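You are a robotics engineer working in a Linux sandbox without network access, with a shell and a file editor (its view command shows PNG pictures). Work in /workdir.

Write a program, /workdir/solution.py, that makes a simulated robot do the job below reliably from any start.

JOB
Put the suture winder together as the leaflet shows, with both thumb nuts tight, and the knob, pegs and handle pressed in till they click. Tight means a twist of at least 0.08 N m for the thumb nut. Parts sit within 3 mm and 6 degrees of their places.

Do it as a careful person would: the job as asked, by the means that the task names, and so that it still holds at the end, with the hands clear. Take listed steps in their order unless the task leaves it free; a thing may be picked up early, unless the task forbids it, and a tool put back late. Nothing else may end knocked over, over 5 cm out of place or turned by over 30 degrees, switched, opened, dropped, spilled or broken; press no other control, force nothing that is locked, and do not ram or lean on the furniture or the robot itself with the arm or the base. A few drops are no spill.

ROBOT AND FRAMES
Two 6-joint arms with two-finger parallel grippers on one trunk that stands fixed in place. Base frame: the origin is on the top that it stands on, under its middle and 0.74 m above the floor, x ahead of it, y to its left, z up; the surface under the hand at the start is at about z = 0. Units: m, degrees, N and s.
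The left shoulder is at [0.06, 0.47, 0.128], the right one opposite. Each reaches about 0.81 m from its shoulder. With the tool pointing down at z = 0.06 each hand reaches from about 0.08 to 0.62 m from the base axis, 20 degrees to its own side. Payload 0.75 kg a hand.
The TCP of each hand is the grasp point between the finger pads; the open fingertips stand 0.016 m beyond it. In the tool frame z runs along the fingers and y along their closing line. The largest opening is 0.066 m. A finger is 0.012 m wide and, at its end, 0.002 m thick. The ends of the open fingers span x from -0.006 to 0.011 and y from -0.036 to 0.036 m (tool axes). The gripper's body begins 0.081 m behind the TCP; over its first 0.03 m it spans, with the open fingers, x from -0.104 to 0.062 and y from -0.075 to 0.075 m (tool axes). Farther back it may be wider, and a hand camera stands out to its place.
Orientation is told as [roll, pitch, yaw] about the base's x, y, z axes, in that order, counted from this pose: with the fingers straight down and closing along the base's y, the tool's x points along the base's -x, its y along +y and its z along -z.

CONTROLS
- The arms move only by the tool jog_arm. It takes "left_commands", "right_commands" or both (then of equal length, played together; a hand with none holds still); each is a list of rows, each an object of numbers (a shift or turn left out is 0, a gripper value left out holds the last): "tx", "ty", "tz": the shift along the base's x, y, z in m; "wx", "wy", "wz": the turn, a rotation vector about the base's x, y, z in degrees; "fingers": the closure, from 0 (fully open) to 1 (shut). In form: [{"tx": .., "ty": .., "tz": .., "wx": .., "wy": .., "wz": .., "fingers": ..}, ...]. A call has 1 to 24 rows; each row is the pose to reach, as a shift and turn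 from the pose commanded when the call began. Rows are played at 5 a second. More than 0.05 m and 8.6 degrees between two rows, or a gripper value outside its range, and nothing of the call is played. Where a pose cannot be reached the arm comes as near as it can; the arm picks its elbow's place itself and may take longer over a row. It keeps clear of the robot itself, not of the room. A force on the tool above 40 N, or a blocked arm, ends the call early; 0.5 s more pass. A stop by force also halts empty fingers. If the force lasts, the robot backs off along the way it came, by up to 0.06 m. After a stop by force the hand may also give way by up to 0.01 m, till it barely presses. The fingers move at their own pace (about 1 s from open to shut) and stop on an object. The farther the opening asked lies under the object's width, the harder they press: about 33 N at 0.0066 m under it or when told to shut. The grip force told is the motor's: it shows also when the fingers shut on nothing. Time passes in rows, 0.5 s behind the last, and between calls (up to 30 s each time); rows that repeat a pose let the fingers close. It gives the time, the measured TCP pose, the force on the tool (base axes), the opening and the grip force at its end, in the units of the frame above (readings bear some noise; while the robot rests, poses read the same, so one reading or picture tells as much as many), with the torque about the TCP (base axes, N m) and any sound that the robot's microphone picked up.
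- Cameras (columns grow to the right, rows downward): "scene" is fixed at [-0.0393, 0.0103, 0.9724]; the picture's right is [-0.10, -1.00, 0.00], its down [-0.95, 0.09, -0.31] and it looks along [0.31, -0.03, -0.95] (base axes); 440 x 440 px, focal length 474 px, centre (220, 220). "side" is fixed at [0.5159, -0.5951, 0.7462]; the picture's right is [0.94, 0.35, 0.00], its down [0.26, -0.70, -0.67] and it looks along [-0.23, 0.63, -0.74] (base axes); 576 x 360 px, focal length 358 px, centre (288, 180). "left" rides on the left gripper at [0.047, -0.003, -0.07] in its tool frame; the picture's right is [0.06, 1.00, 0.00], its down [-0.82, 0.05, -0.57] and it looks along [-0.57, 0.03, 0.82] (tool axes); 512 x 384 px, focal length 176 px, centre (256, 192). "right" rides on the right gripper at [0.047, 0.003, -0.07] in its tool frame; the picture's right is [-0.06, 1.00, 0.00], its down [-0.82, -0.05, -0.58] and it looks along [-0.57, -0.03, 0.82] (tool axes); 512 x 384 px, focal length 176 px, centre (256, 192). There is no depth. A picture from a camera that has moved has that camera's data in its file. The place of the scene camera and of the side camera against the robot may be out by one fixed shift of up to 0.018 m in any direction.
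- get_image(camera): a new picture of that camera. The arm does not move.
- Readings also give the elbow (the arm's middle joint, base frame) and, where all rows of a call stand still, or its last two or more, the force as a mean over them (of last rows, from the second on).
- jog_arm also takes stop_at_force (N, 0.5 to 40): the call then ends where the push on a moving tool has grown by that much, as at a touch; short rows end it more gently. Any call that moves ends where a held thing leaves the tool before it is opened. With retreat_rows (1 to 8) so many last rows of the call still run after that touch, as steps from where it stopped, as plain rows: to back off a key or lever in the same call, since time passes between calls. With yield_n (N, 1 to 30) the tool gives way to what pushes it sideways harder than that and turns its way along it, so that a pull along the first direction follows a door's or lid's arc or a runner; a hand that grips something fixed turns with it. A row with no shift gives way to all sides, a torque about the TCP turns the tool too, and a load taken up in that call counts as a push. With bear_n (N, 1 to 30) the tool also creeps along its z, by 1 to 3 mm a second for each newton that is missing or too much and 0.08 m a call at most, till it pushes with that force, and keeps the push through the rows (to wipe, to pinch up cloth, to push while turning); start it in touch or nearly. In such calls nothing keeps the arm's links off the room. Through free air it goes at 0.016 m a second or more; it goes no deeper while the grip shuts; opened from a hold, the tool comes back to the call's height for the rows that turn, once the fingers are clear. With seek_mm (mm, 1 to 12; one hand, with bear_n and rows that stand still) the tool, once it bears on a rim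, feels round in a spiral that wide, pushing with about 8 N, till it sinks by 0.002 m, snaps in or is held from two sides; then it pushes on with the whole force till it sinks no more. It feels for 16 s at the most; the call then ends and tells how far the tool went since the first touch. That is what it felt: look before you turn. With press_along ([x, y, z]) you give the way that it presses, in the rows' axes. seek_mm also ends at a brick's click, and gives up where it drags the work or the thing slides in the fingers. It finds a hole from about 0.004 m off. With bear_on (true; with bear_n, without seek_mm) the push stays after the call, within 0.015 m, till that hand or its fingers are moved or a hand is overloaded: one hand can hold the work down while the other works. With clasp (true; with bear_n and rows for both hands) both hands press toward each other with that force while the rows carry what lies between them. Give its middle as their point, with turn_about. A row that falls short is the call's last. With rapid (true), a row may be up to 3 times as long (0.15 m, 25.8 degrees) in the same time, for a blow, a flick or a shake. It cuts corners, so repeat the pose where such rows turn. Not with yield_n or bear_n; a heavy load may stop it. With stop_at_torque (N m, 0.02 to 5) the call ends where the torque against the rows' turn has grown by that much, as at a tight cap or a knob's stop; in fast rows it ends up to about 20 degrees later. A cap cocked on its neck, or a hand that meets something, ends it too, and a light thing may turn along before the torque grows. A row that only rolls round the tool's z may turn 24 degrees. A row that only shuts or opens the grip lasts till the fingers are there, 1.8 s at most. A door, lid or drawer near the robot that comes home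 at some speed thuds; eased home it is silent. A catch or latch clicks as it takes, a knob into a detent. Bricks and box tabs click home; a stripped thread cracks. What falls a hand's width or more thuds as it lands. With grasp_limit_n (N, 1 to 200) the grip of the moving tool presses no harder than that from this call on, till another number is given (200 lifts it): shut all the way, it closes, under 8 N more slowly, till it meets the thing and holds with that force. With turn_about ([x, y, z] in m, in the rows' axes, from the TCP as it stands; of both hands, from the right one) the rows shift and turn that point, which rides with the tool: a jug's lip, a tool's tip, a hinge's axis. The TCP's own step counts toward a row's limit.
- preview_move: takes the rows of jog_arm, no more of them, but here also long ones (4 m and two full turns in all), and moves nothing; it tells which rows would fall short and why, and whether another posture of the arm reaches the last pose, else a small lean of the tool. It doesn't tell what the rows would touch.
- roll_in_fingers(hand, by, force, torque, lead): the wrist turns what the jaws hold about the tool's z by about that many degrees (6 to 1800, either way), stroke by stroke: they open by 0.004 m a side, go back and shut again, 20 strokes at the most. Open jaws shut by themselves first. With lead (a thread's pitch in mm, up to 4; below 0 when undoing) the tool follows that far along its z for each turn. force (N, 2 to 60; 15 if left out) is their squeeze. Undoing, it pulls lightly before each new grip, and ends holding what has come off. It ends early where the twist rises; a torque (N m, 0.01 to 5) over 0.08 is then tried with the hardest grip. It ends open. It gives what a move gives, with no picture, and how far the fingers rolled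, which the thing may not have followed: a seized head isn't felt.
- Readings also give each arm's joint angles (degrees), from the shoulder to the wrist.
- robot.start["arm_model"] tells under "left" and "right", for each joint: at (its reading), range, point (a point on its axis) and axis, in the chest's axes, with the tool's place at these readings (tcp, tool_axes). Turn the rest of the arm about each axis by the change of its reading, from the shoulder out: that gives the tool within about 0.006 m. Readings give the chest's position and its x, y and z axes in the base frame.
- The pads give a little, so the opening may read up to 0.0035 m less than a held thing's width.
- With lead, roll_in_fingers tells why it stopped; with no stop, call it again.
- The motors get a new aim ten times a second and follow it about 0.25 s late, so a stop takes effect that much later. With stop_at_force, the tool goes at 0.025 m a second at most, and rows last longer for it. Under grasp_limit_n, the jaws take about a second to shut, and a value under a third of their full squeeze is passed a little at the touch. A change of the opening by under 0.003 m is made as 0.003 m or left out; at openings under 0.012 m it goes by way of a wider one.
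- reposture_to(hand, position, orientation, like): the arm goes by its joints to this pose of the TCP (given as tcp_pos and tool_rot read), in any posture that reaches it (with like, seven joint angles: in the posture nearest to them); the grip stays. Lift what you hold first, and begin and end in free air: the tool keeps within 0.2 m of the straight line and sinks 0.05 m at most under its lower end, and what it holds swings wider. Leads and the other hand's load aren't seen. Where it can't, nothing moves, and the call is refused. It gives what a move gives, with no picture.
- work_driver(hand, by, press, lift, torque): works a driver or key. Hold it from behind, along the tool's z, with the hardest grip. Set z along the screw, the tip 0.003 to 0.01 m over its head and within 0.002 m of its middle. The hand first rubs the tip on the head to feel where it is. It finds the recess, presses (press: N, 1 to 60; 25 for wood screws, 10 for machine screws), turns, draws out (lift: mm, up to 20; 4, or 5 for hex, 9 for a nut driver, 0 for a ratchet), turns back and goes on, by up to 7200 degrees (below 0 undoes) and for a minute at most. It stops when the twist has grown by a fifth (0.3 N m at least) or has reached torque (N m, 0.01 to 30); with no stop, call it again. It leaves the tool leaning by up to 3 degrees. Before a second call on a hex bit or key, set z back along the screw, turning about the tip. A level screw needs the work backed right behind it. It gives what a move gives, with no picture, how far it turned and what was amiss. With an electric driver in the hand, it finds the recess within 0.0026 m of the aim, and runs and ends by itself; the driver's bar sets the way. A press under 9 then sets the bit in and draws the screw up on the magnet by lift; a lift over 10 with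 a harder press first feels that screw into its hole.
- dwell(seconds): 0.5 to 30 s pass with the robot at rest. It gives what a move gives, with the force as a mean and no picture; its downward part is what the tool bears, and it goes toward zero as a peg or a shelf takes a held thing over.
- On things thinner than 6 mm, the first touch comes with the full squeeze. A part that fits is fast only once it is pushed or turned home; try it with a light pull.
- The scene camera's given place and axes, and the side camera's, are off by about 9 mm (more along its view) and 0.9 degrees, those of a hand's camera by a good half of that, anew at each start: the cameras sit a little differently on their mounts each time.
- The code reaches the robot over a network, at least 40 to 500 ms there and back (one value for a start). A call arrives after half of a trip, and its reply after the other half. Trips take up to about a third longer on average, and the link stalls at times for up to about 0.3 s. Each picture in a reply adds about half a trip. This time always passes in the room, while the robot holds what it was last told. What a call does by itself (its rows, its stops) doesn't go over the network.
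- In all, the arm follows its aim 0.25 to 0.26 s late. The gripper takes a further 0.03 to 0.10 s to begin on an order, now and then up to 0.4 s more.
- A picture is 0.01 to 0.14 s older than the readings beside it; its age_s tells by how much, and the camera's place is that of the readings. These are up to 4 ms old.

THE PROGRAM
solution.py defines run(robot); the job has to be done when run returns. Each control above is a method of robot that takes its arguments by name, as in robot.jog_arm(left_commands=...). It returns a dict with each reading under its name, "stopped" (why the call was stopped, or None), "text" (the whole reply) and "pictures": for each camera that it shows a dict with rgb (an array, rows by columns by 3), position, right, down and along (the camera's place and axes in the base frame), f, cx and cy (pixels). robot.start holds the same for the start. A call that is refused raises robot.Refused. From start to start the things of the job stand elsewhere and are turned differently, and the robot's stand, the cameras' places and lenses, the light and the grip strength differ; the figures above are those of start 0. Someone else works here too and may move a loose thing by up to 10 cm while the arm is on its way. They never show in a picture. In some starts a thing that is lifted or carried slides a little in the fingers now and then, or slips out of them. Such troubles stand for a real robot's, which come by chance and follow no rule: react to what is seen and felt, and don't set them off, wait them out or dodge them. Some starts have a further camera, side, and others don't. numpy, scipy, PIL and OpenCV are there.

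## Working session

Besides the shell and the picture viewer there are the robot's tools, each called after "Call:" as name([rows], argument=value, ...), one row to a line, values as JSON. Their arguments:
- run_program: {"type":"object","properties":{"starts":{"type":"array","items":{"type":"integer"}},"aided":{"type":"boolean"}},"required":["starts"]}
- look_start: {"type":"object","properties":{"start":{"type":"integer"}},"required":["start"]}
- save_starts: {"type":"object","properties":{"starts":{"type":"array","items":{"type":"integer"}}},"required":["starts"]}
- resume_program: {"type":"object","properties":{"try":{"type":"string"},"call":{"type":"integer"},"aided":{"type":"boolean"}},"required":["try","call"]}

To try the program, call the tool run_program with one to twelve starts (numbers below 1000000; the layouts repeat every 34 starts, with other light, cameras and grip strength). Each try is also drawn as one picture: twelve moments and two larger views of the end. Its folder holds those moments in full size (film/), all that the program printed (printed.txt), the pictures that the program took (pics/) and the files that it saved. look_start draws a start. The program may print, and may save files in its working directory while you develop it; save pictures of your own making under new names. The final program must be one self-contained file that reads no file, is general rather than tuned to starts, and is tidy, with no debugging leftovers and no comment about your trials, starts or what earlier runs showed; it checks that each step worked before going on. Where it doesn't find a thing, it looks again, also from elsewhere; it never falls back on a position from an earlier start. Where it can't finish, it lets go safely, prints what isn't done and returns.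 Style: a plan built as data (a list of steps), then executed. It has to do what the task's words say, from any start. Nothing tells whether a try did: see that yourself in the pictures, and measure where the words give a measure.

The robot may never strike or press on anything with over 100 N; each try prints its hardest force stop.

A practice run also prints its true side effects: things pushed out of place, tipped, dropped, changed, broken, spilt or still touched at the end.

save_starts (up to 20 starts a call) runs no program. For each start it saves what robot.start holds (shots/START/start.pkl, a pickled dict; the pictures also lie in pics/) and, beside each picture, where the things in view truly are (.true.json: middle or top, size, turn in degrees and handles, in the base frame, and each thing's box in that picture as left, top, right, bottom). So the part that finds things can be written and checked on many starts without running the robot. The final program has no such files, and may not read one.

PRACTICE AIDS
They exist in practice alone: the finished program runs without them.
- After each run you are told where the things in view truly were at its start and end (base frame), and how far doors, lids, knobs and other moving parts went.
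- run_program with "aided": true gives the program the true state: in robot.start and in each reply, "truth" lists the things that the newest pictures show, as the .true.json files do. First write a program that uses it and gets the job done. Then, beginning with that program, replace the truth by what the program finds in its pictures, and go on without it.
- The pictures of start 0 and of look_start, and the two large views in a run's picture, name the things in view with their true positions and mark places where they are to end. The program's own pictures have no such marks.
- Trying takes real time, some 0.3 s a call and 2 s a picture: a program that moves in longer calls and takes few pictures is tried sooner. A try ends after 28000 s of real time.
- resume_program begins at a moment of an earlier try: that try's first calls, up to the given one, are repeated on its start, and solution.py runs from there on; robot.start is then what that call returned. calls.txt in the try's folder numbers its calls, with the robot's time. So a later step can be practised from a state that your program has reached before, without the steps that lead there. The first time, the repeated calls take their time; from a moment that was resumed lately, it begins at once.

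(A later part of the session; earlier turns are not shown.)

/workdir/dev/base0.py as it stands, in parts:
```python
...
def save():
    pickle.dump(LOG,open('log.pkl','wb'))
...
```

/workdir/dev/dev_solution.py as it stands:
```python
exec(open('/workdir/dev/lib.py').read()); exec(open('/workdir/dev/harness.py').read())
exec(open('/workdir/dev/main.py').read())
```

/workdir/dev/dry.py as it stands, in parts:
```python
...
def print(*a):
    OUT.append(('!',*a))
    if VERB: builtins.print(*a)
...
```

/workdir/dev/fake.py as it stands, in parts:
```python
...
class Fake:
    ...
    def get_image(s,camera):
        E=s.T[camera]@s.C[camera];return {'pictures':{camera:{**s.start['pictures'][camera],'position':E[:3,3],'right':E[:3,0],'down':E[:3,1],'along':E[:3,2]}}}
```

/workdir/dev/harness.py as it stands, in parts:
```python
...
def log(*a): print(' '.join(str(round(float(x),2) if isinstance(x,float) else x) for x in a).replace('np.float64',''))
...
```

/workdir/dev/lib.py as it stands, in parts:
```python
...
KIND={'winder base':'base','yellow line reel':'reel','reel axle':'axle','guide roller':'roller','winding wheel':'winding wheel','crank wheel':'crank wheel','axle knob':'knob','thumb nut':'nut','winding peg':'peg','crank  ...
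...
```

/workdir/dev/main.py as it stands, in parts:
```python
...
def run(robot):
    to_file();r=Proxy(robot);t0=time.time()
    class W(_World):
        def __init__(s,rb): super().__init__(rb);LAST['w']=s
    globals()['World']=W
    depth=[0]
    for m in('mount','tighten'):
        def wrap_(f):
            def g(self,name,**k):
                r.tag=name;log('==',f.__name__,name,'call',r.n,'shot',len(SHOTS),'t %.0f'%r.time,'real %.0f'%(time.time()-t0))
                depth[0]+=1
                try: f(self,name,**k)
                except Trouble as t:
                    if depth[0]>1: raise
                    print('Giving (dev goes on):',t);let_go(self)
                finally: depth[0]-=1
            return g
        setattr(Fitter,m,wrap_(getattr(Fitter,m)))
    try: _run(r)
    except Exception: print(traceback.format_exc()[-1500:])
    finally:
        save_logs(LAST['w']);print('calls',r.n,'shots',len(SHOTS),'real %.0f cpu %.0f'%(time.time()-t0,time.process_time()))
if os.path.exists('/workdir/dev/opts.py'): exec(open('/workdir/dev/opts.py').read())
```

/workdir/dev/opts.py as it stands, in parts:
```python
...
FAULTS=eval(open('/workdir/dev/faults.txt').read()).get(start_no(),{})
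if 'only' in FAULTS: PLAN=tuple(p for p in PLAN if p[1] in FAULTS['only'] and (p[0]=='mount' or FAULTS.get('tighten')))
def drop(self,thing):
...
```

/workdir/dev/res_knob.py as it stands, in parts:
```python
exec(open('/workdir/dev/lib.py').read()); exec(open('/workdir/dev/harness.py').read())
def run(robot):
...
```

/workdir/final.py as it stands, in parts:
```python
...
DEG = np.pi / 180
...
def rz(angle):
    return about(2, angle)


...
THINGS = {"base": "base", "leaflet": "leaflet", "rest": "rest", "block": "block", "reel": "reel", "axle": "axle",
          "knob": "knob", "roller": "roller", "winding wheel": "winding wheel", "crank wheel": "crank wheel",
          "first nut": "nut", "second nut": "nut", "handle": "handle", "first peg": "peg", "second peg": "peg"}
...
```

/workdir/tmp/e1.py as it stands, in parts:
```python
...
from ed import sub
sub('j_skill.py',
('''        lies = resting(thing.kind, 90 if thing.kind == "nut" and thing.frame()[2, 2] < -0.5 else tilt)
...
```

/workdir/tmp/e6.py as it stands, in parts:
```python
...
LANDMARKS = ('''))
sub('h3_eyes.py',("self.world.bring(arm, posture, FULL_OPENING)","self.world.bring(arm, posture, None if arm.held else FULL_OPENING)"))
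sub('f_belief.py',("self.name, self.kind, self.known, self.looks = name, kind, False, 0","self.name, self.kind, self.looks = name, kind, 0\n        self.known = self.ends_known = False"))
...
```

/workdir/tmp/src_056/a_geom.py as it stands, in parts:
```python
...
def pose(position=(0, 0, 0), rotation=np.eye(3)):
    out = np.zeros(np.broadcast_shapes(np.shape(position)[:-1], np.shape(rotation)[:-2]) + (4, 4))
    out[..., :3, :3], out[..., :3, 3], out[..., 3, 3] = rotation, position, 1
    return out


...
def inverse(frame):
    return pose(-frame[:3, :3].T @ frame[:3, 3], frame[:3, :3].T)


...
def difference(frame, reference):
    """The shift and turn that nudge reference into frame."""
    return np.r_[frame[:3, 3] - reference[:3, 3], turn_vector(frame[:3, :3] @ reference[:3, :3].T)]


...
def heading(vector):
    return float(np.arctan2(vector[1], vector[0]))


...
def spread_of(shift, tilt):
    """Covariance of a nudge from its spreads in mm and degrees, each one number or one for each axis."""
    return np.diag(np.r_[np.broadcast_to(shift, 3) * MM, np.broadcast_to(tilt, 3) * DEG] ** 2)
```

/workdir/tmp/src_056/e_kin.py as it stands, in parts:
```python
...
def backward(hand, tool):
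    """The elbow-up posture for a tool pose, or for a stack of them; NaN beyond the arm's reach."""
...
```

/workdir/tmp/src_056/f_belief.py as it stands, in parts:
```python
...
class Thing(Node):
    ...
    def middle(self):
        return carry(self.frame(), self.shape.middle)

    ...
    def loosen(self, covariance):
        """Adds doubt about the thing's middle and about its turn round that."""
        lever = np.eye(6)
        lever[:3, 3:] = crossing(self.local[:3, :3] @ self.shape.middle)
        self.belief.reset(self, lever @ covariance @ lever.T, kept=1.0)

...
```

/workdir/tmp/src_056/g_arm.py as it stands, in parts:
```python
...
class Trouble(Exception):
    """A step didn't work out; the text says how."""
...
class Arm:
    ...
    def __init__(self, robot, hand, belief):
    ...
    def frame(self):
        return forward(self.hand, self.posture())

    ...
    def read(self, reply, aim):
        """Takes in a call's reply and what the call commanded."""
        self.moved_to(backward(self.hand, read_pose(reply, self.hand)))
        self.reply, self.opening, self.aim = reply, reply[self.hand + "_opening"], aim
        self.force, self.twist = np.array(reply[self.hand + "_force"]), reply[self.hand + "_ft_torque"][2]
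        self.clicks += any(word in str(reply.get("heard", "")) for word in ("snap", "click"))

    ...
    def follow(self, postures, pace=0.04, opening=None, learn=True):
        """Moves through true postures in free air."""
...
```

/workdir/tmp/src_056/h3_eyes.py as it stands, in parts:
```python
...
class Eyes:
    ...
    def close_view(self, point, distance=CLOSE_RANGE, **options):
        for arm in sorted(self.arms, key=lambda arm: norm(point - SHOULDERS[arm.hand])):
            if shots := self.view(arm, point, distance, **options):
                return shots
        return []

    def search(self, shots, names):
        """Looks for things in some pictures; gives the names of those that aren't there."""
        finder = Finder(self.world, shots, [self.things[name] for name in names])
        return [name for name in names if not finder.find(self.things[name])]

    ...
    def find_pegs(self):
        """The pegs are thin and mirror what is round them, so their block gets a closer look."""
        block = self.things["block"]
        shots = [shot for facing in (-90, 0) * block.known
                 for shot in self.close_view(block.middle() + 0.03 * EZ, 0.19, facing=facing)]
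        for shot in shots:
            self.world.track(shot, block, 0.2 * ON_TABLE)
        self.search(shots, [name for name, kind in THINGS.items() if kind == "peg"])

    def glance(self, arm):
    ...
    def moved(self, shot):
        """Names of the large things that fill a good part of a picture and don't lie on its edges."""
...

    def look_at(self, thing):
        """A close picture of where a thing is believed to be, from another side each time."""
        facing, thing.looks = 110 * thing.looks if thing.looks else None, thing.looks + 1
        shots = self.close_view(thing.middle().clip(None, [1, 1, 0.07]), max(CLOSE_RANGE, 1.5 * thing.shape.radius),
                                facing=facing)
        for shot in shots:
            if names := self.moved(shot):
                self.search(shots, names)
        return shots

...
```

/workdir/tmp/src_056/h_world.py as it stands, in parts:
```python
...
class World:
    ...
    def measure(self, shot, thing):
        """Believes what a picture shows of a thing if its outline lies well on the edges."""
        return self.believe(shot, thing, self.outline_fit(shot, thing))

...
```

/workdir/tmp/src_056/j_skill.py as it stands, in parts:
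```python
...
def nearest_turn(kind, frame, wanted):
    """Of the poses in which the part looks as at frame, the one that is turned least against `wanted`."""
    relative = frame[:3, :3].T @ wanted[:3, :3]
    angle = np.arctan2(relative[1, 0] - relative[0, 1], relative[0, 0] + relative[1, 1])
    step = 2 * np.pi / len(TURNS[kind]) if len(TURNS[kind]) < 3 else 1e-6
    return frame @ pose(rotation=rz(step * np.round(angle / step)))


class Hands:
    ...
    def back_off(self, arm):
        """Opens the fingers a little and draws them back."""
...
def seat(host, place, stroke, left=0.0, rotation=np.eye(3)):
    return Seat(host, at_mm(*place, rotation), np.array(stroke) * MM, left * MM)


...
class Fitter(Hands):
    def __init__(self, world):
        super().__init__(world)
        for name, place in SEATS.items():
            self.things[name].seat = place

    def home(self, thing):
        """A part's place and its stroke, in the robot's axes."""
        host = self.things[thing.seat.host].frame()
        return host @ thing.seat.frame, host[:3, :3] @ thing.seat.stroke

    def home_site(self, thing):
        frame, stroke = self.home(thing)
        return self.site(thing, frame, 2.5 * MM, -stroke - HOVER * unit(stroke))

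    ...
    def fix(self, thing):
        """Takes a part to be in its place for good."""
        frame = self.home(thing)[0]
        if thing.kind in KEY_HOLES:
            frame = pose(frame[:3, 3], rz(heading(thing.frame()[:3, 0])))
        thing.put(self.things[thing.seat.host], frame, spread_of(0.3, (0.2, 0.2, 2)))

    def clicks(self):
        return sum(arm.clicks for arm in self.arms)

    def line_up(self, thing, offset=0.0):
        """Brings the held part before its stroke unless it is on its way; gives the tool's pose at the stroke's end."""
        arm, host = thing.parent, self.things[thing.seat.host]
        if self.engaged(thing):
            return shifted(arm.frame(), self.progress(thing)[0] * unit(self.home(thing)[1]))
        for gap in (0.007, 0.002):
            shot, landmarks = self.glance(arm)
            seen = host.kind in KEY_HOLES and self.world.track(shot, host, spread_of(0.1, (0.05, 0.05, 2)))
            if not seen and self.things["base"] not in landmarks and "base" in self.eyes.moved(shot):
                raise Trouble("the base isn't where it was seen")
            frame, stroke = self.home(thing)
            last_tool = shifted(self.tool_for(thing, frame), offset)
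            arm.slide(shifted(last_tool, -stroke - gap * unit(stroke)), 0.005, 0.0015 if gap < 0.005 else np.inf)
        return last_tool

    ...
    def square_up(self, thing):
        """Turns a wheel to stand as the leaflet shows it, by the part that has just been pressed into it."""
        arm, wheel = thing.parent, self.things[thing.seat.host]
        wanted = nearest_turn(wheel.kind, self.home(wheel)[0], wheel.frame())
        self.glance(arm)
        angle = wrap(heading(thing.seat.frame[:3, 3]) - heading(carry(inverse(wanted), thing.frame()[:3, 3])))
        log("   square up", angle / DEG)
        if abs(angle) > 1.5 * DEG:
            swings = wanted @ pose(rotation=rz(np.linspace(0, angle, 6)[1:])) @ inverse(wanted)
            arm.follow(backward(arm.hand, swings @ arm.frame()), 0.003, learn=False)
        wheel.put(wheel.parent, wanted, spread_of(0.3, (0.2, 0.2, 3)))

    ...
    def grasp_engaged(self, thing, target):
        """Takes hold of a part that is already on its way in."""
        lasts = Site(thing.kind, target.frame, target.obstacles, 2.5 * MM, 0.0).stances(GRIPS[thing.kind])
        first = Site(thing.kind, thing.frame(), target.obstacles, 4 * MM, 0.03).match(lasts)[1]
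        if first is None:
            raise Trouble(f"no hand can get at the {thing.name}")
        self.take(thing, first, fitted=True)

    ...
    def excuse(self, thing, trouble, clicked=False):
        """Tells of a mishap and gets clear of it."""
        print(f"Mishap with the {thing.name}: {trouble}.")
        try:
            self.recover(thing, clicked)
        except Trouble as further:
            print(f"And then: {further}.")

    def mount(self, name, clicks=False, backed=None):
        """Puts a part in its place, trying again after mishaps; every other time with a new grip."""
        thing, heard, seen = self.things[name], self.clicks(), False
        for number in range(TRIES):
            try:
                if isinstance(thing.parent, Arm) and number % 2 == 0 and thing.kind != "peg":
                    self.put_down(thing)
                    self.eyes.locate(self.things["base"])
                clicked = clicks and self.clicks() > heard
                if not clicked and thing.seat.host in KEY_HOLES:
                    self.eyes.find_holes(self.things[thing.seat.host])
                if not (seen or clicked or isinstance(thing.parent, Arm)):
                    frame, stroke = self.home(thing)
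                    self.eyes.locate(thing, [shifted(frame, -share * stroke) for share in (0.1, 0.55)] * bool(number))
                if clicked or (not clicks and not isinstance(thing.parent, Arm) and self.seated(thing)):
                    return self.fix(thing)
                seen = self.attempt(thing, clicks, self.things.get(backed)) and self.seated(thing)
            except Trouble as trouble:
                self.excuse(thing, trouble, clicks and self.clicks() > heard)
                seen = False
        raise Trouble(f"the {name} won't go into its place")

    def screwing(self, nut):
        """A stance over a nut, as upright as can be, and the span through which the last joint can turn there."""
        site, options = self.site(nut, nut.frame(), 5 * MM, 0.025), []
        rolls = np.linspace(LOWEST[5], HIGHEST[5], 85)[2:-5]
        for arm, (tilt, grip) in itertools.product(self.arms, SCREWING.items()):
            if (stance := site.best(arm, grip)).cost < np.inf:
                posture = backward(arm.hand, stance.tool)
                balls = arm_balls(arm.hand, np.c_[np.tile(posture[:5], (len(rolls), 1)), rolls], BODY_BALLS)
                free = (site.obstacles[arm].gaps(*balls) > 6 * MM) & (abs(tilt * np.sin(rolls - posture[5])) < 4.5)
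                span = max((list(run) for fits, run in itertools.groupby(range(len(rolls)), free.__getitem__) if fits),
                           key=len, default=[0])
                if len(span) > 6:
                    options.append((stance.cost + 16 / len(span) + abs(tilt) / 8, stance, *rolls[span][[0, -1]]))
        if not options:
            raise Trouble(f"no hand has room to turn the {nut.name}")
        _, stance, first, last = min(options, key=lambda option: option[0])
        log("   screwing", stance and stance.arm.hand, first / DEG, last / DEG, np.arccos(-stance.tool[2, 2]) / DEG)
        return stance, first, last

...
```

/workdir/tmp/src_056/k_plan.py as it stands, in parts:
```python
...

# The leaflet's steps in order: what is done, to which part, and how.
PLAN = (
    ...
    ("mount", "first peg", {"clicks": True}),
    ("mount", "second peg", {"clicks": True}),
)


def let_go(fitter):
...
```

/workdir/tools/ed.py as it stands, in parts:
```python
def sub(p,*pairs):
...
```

```bash
cd /workdir; cat src/f_belief.py | cut -c1-150; sed -n 1,94p src/h_world.py | cut -c1-150; grep -n "peg\|block" runs/057_start88/dev.txt | head -12 | cut -c1-200
```

```text
# ---------------------------------------------------------------- where everything is believed to be

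class Belief:
    """A Kalman filter over the arms' joint errors, the cameras' mounts and the things' poses."""

    def __init__(self):
        self.unknowns, self.covariance = [], np.zeros((0, 0))

    def add(self, unknown, covariance):
        unknown.slot = slice(len(self.covariance), len(self.covariance) + 6)
        self.unknowns.append(unknown)
        self.covariance = np.pad(self.covariance, (0, 6))
        self.reset(unknown, covariance)

    def reset(self, unknown, covariance, kept=0.0):
        """Scales down what is known of one unknown and adds new doubt."""
        self.covariance[unknown.slot] *= kept
        self.covariance[:, unknown.slot] *= kept
        self.covariance[unknown.slot, unknown.slot] += covariance

    def sensitivity(self, node, viewer):
        """Change of a node's pose in the viewer's axes with every unknown."""
        origin = node.frame()[:3, 3]
        return both(viewer.frame()[:3, :3].T) @ (node.motion(origin) - viewer.motion(origin))

    def doubt(self, node, viewer):
        slopes = self.sensitivity(node, viewer)
        return slopes @ self.covariance @ slopes.T

    def update(self, node, viewer, found, noise=spread_of(0.1, 0.05)):
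        slopes = self.sensitivity(node, viewer)
        shared = self.covariance @ slopes.T
        gain = shared @ np.linalg.inv(np.eye(6) + found.information @ (slopes @ shared + noise))
        self.covariance -= gain @ found.information @ shared.T
        self.covariance = (self.covariance + self.covariance.T) / 2
        step = gain @ found.pull
        for unknown in self.unknowns:
            unknown.correct(step[unknown.slot])


class JointErrors:
    def __init__(self, belief, covariance):
        self.angles = np.zeros(6)
        belief.add(self, covariance)

    def correct(self, step):
        self.angles += step


class Node:
    """A pose relative to a parent: another node, an arm's tool, or None for the robot's base frame."""

    def __init__(self, belief, parent, local, covariance):
        self.belief, self.parent, self.local = belief, parent, local
        belief.add(self, covariance)

    def parent_frame(self):
        return self.parent.frame() if self.parent else np.eye(4)

    def frame(self):
        return self.parent_frame() @ self.local

    def correct(self, step):
        self.local = nudged(self.local, step)

    def motion(self, point):
        """Shift of a point that rides with this node, and the node's turn, for each unknown."""
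        out = self.parent.motion(point) if self.parent else np.zeros((6, len(self.belief.covariance)))
        out[:, self.slot] += self.own_motion(point, self.parent_frame())
        return out

    def own_motion(self, point, parent_frame):
        lever = np.eye(6)
        lever[:3, 3:] = -crossing(point - (parent_frame @ self.local)[:3, 3])
        return lever @ both(parent_frame[:3, :3])


class Thing(Node):
    def __init__(self, belief, name, kind):
        super().__init__(belief, None, np.eye(4), np.zeros((6, 6)))
        self.name, self.kind, self.looks, self.letdowns = name, kind, 0, []
        self.known, self.ends_known, self.seat = False, False, None
        self.reversible = kind in ("roller", "nut", "peg")

    @property
    def shape(self):
        return SHAPES[self.kind]

    def middle(self):
        return carry(self.frame(), self.shape.middle)

    def end_for_end(self, frame):
        return frame @ pose(2 * self.shape.middle, rx(np.pi))

    def letdowns_at(self, frame):
        """How often a hand has set out for the thing at about this pose since it was last taken."""
        return sum(norm(carry(frame, self.shape.middle) - spot) < 0.016 for spot in self.letdowns)

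    def put(self, parent, frame, covariance):
        """Takes the thing to be at frame and to go with parent; the doubt is in the parent's axes."""
        self.parent, self.known = parent, True
        self.local = inverse(self.parent_frame()) @ frame
        self.belief.reset(self, np.zeros((6, 6)))
        self.loosen(covariance)

    def loosen(self, covariance):
        """Adds doubt about the thing's middle and about its turn round that."""
        lever = np.eye(6)
        lever[:3, 3:] = crossing(self.local[:3, :3] @ self.shape.middle)
        self.belief.reset(self, lever @ covariance @ lever.T, kept=1.0)

    def points(self):
        return carry(self.frame(), self.shape.skin(0.008 if self.kind == "leaflet" else 0.003)[0])


# ---------------------------------------------------------------- looking

THINGS = {"base": "base", "leaflet": "leaflet", "rest": "rest", "block": "block", "reel": "reel", "axle": "axle",
          "knob": "knob", "roller": "roller", "winding wheel": "winding wheel", "crank wheel": "crank wheel",
          "first nut": "nut", "second nut": "nut", "handle": "handle", "first peg": "peg", "second peg": "peg"}
PARKED = {hand: backward(hand, at_mm(300, 440 * side, 330, TOOL_DOWN)) for hand, side in SIDES.items()}
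FIXTURES = Shape(lathe("mask", [(58, 0), (58, 25), (40, 70), (26, 90), (26, 900)])
                 + [solid for x, y, _ in SHOULDERS.values() for solid in
                    lathe("mask", [(105, 0), (105, 40), (80, 80), (70, 190)], (x / MM, y / MM, 0))
                    + box("mask", (x / MM - 200, x / MM), (y / MM - 70, y / MM + 70), (0, 80))])
SWEEP = np.array([1, 1, 1, 0.5, 0.5, 0.3])
LANDMARKS = ("base", "rest", "block")
ON_TABLE = spread_of((3, 3, 0.15), (0.05, 0.05, 3))


@dataclass(eq=False)
class Shot:
    """A hand camera's picture with the arm's state when it was taken."""
    arm: Arm
    picture: Picture
    joints: np.ndarray
    opening: float
    robot_parts: list

    def fresh(self):
        return self.joints is self.arm.joints

    def posture(self):
        return self.joints + self.arm.errors.angles + self.fresh() * self.arm.play.angles

    def frame(self):
        return forward(self.arm.hand, self.posture()) @ self.arm.camera.local

    def motion(self, point):
        arm, out = self.arm, np.zeros((6, len(self.arm.belief.covariance)))
        out[:, arm.errors.slot] = jacobian(arm.hand, self.posture(), point)
        out[:, arm.play.slot] = self.fresh() * out[:, arm.errors.slot]
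        out[:, arm.camera.slot] = arm.camera.own_motion(point, forward(arm.hand, self.posture()))
        return out

    def noise(self, thing):
        """What a fit may be off by; a thing's distance is only as good as the model's size."""
        noise = spread_of(0.1, 0.05) if self.fresh() else spread_of(0.7, 0.12)
        ray = carry(inverse(self.frame()), thing.middle()) * 0.2 * MM / thing.shape.radius
        return noise + np.pad(np.outer(ray, ray), (0, 3))


def shortest_way(lengths, passable):
    """The stops on the shortest way from stop 0 to stop 1; a link is only checked when a way needs it."""
    passable = functools.cache(passable)
    for _ in range(1200):
        before, way = dijkstra(lengths, indices=0, return_predecessors=True)[1], [1]
        while way[-1] > 0:
            way.append(int(before[way[-1]]))
        if way[-1] < 0:
            break
        blocked = [link for link in zip(way, way[1:]) if not passable(*sorted(link))]
        if not blocked:
            return way[-2::-1]
        for link in blocked:
            lengths[link] = lengths[link[::-1]] = 0
    return []


class World:
    def __init__(self, robot):
        self.robot, self.belief = robot, Belief()
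        self.arms = {hand: Arm(robot, hand, self.belief) for hand in SIDES}
        self.things = {name: Thing(self.belief, name, kind) for name, kind in THINGS.items()}
        for arm, partner in itertools.permutations(self.arms.values()):
            arm.partner = partner

    def known(self):
        return [thing for thing in self.things.values() if thing.known]

    def bodies(self, shot, without=()):
        """Everything that is expected in a picture, in the camera's frame."""
        things = [(thing.shape, thing.frame()) for thing in self.known() if thing not in without]
        view = inverse(shot.frame())
        return ([(SHAPES["table"], view), (fingers_at(shot.opening), inverse(shot.arm.camera.local))]
                + [(shape, view @ frame) for shape, frame in shot.robot_parts + things])

    def robot_parts(self, arm):
        """What an arm's camera may see of the robot, apart from its own fingers."""
        other = arm.partner
        balls = [np.c_[arm_balls(other.hand, other.posture(), BODY_BALLS[::3] + [0, 0, 0, 0.008])],
                 np.c_[arm_balls(arm.hand, arm.posture(), np.zeros((0, 4)))][:-3]]
        return [(Balls(np.vstack(balls)), np.eye(4)), (FIXTURES, np.eye(4)), (fingers_at(other.opening), other.frame())]

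    def shoot(self, arm):
        picture = Picture(self.robot.get_image(camera=arm.hand)["pictures"][arm.hand])
        arm.moved_to(backward(arm.hand, picture.told @ inverse(arm.told_mount)))
7:find block 18 [(2.18,[326,-313,9]),(0.84,[-356,-406,9]),(0.77,[365,-355,9])]
18:find first peg 18 [(0.92,[322,-269,38]),(0.65,[325,-313,38]),(0.3,[322,-352,38])]
19:find second peg 18 [(0.67,[330,248,11]),(0.64,[325,-313,38]),(0.48,[326,260,11])]
20:find first peg 2 [(1.63,[326,-312,38]),(1.43,[323,-268,38]),(1.33,[324,-266,38])]
21:find second peg 2 [(1.42,[330,254,11]),(1.34,[324,-266,38]),(0.34,[323,-358,38])]
91:   in hand 0.85 [-0.15 -0.04 -1.24  0.07  0.48 -0.31] ['base', 'block']
92:   in hand 0.82 [ 0.13  0.01 -1.71  0.05  0.92 -0.23] ['base', 'block']
129:   reach 1.0 ['block']
130:   reach 0.98 ['block']
132:   in hand 0.89 [ 0.03  0.04 -1.72 -0.06 -0.6  -0.09] ['block']
184:   reach ((0.8), (0.8)) ['block']
185:   reach ((0.71), (0.73)) ['block']
```

```bash
cd /workdir; python3 - <<'EOF'
from PIL import Image
ps=[f'runs/056_start75/pics/{n}_left.png' for n in ('125','129','132','137','144','162')]
W=Image.new('RGB',(512*3,384*2))
for k,p in enumerate(ps): W.paste(Image.open(p),(512*(k%3),384*(k//3)))
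W.save('tmp/a.png')
EOF
sed -n 108,160p runs/056_start75/calls.txt | cut -c1-100 | grep -n get_image | head -20
```

```text
3:110 249.2 s get_image
9:116 259.3 s get_image
12:119 267.2 s get_image
16:123 280.3 s get_image
18:125 282.6 s get_image
22:129 287.8 s get_image
25:132 296.6 s get_image
27:134 299.3 s get_image
48:155 330.0 s get_image
50:157 333.7 s get_image
52:159 339.1 s get_image
```

View /workdir/tmp/a.png

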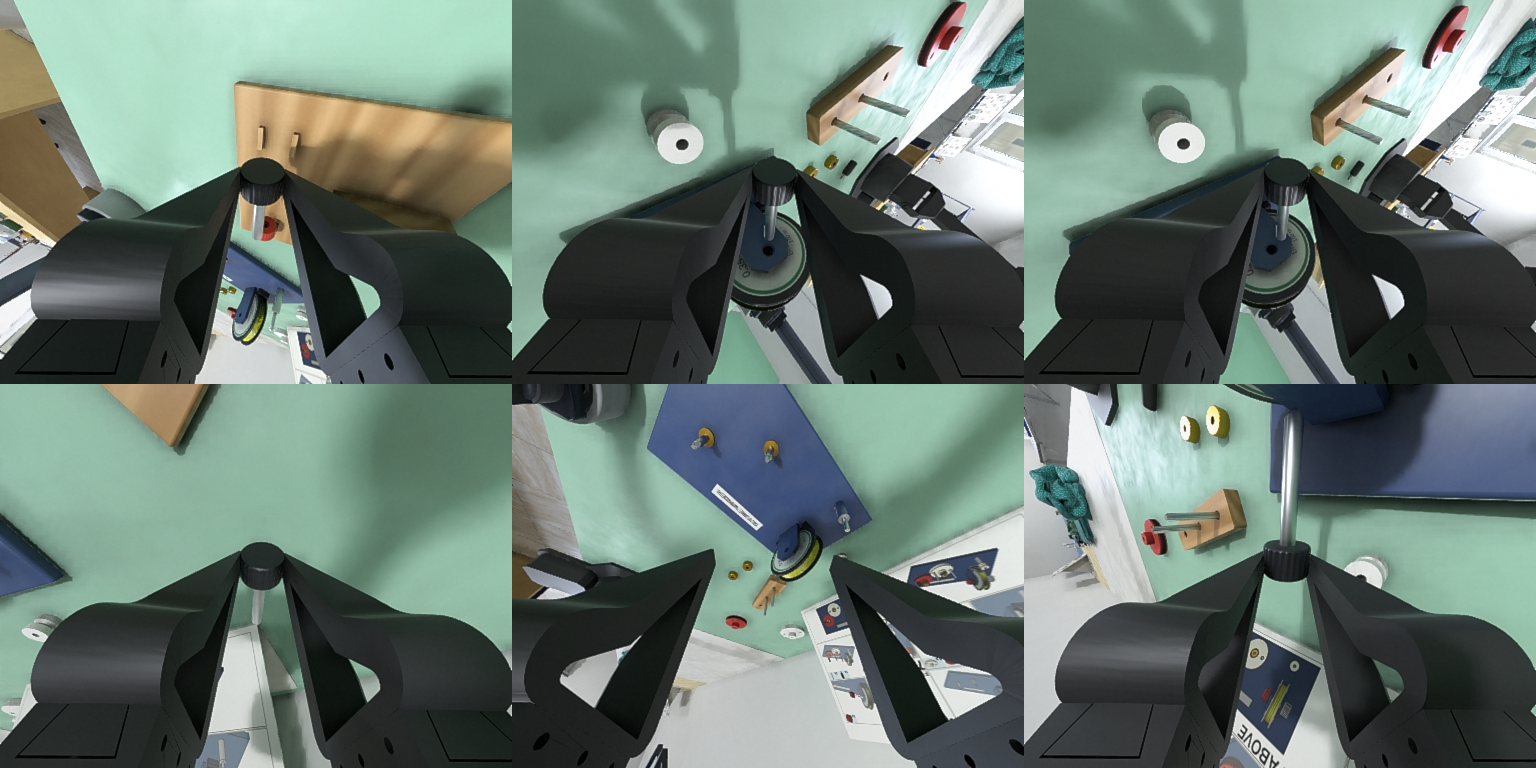

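```bash
cd /workdir; cat > tmp/e2.py <<'EOF'
import sys; sys.path.insert(0,'tools')
from ed import sub
sub('j_skill.py',
('''        super().__init__(world)
        for name, place''','''        super().__init__(world)
        self.alarms = 0
        for name, place'''),
('''        """Brings the held part before its stroke unless it is on its way; gives the tool's pose at the stroke's end."""
''','''        """Brings the held part before its stroke unless it is on its way; gives the tool's pose at the stroke's end.

        The base may be hard to make out from there, so it is only taken to have moved twice for each part.
        """
'''),
('''            if not seen and self.things["base"] not in landmarks and "base" in self.eyes.moved(shot):
''','''            if self.alarms < 2 and not (seen or self.things["base"] in landmarks) and "base" in self.eyes.moved(shot):
                self.alarms += 1
'''),
('''        thing, heard, seen = self.things[name], self.clicks(), False
''','''        thing, heard, seen, self.alarms = self.things[name], self.clicks(), False, 0
'''),
('''turns a wheel XX''','') if False else
('''        """Turns a wheel to stand as the leaflet shows it, by the part that has just been pressed into it."""
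''','''        """Turns a wheel to stand as the leaflet shows it, by the held pin that is pressed into it."""
'''),
('''    def screwing(self, nut):
''','''    def straighten(self, name, by):
        """Looks how a wheel is turned now that its pins are in; while it is askew, turns it by one of them."""
        wheel, pin = self.things[name], self.things[by]
        for allowed in (2.5, 3, 3.5, 4, 5):
            self.eyes.find_pins(wheel)
            wanted = nearest_turn(wheel.kind, self.home(wheel)[0], wheel.frame())
            log("   askew", difference(wheel.frame(), wanted)[5] / DEG, true_turn(self.world, wheel))
            if abs(difference(wheel.frame(), wanted)[5]) < allowed * DEG:
                return
            try:
                self.grasp_engaged(pin, self.home_site(pin))
                self.square_up(pin)
                self.back_off(pin.parent)
            except Trouble as trouble:
                self.excuse(pin, trouble, clicked=True)
            self.fix(pin)
        raise Trouble(f"the {name} won't stand straight")

    def screwing(self, nut):
'''))
sub('h3_eyes.py',
('''        self.search(shots, [name for name, kind in THINGS.items() if kind == "peg"])
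''','''        pegs = [thing for thing in self.things.values() if thing.kind == "peg"]
        for peg in pegs:
            peg.known = peg.parent is block
        self.search(shots, [peg.name for peg in pegs])
'''),
('''    def look_at(self, thing):
''','''    def find_pins(self, wheel):
        """Looks from three sides how a wheel on its stud is turned, by the pins that stand in it."""
        pins = [thing for thing in self.things.values() if thing.parent is wheel]
        wheel.loosen(spread_of(0, (0, 0, 4)))
        for facing in (-90, 30, 150):
            for shot in self.close_view(wheel.middle(), facing=facing, lean=0):
                for thing in (self.things["base"], wheel, *pins):
                    seen = self.world.measure(shot, thing)  # dev
                    log("     ", thing.name, seen, heading(wheel.local[:3, 0]) / DEG)
                    continue  # dev
                    self.world.measure(shot, thing)

    def look_at(self, thing):
'''))
sub('k_plan.py',
('''# The leaflet's steps in order: what is done, to which part, and how.''','''# The leaflet's steps in order, then a check of the wheels: what is done, to which part, and how.'''),
('''    ("mount", "second peg", {"clicks": True}),
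''','''    ("mount", "second peg", {"clicks": True}),
    ("straighten", "winding wheel", {"by": "second peg"}),
    ("straighten", "crank wheel", {"by": "handle"}),
'''))
s=open('dev/harness.py').read()
if 'def true_turn' not in s:
    open('dev/harness.py','a').write('''
def true_turn(w,wheel):
    if not w.robot.start.get('truth'): return None
    T={KIND[t['name']]:t for t in w.robot.get_image(camera='scene').get('truth',[])}
    if wheel.kind not in T or 'base' not in T: return None
    m=180 if wheel.kind=='winding wheel' else 360
    return 'true',(T[wheel.kind]['yaw']-T['base']['yaw']+m/2)%m-m/2
''')
s=open('dev/main.py').read().replace("for m in('mount','tighten'):","for m in('mount','tighten','straighten'):");open('dev/main.py','w').write(s)
s=open('dev/opts.py').read()
if 'askew' not in s:
    s=s.replace("(p[0]=='mount' or FAULTS.get('tighten'))","(p[0]!='tighten' or FAULTS.get('tighten'))")
    s+='''
_sq2=Fitter.square_up
def sq2(self,thing):
    _sq2(self,thing)
    if thing.name in FAULTS.get('askew',{}):
        ang=FAULTS['askew'].pop(thing.name)*DEG;arm=thing.parent;W=self.things[thing.seat.host].frame();print('The fault: askew',thing.name,round(ang/DEG))
        arm.follow(backward(arm.hand,W@pose(rotation=rz(np.linspace(0,ang,6)[1:]))@inverse(W)@arm.frame()),0.003,learn=False)
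Fitter.square_up=sq2
'''
    open('dev/opts.py','w').write(s)
EOF
python3 tmp/e2.py; grep -n "def true_turn" dev/harness.py; python3 - <<'EOF'
import random
random.seed(3)
F={s:{'askew':{'handle':random.choice([-9,-6,-4,4,6,9]),'second peg':random.choice([-9,-6,-4,4,6,9])}} for s in range(12,24)}
for s in (12,15,18): F[s]={}
open('/workdir/dev/faults.txt','w').write(repr(F));print(F)
EOF
python3 -c "
exec(open('/workdir/dev/lib.py').read());print(spread_of(0,(0,0,4)).diagonal())"; grep -n "def release" -A10 src/g_arm.py; cat tools/build.py | head -30
```

```text
98:def true_turn(w,wheel):
{12: {}, 13: {'askew': {'handle': 6, 'second peg': -6}}, 14: {'askew': {'handle': -4, 'second peg': 6}}, 15: {}, 16: {'askew': {'handle': 6, 'second peg': -9}}, 17: {'askew': {'handle': 6, 'second peg': -9}}, 18: {}, 19: {'askew': {'handle': 6, 'second peg': -6}}, 20: {'askew': {'handle': -6, 'second peg': 9}}, 21: {'askew': {'handle': 4, 'second peg': 6}}, 22: {'askew': {'handle': 6, 'second peg': 4}}, 23: {'askew': {'handle': 4, 'second peg': 9}}}
[0. 0. 0. 0. 0. 0.]
104:    def release(self):
105-        thing, self.held = self.held, None
106-        thing.put(None, thing.frame(), spread_of(1.5, 2))
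107-        return thing
108-
109-    def lags(self):
110-        return usual_lags(self.hand, self.joints) + self.extra_lags
111-
112-    def still(self):
113-        """The aim at which the arm neither sinks nor rises."""
114-        return self.joints + self.lags().mean(0)
"""src/*.py -> final.py (dev lines stripped)"""
import re,ast,sys
ORDER='a_geom a2_paint b_shape c_vision d_parts e_kin f_belief g_arm h_world h2_find h3_eyes i_grip j_skill k_plan'.split()
L=[]
for n in ORDER:
    L+=open(f'/workdir/src/{n}.py').read().strip('\n').split('\n')+['','']
L=[l.rstrip() for l in L if not(re.match(r'\s*(log|state|said)\(',l) or l.rstrip().endswith('# dev'))]
out=[];blank=0
for l in L:
    if not l: blank+=1;continue
    out+=['']*min(blank,1 if l.startswith(' ') else 2)+[l];blank=0
s='\n'.join(out)+'\n'
open('/workdir/final.py','w').write(s)
T=ast.parse(s)
for k,l in enumerate(out):
    if len(l)>120: print('long',k+1,len(l))
names=[n.id for n in ast.walk(T) if isinstance(n,ast.Name) and isinstance(n.ctx,ast.Load)]
attrs=[n.attr for n in ast.walk(T) if isinstance(n,ast.Attribute) and isinstance(n.ctx,ast.Load)]
for n in ast.walk(T):
    if isinstance(n,(ast.FunctionDef,ast.ClassDef)) and n.name not in names+attrs and not n.name.startswith('__'): print('unused def',n.name)
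    if isinstance(n,ast.Attribute) and isinstance(n.ctx,ast.Store) and n.attr not in attrs: print('unused attr',n.attr,n.lineno)
    if isinstance(n,ast.FunctionDef):
        ld={m.id for m in ast.walk(n) if isinstance(m,ast.Name) and isinstance(m.ctx,ast.Load)}
        for m in ast.walk(n):
            if isinstance(m,ast.Name) and isinstance(m.ctx,ast.Store) and m.id not in ld and m.id!='_': print('unused var',m.id,m.lineno)
            if isinstance(m,ast.arg) and m.arg not in ld and m.arg not in('self',): print('unused arg',m.arg,m.lineno)
for n in T.body:
    if isinstance(n,ast.Assign):
        for m in ast.walk(n):
            if isinstance(m,ast.Name) and isinstance(m.ctx,ast.Store) and m.id not in names: print('unused const',m.id)
```

```bash
cd /workdir; sed -i 's/wheel.loosen(spread_of(0, (0, 0, 4)))/wheel.loosen(spread_of((0.5, 0.5, 0), (0, 0, 4)))/' src/h3_eyes.py; cmp solution.py dev/dev_solution.py; python3 tools/build.py; cp tmp/final_056.py final_ok.py
```

```text
unused arg _ 2373
unused def straighten
unused def tighten
unused arg _ 2373
unused const _
undefined set() lines 2692
```

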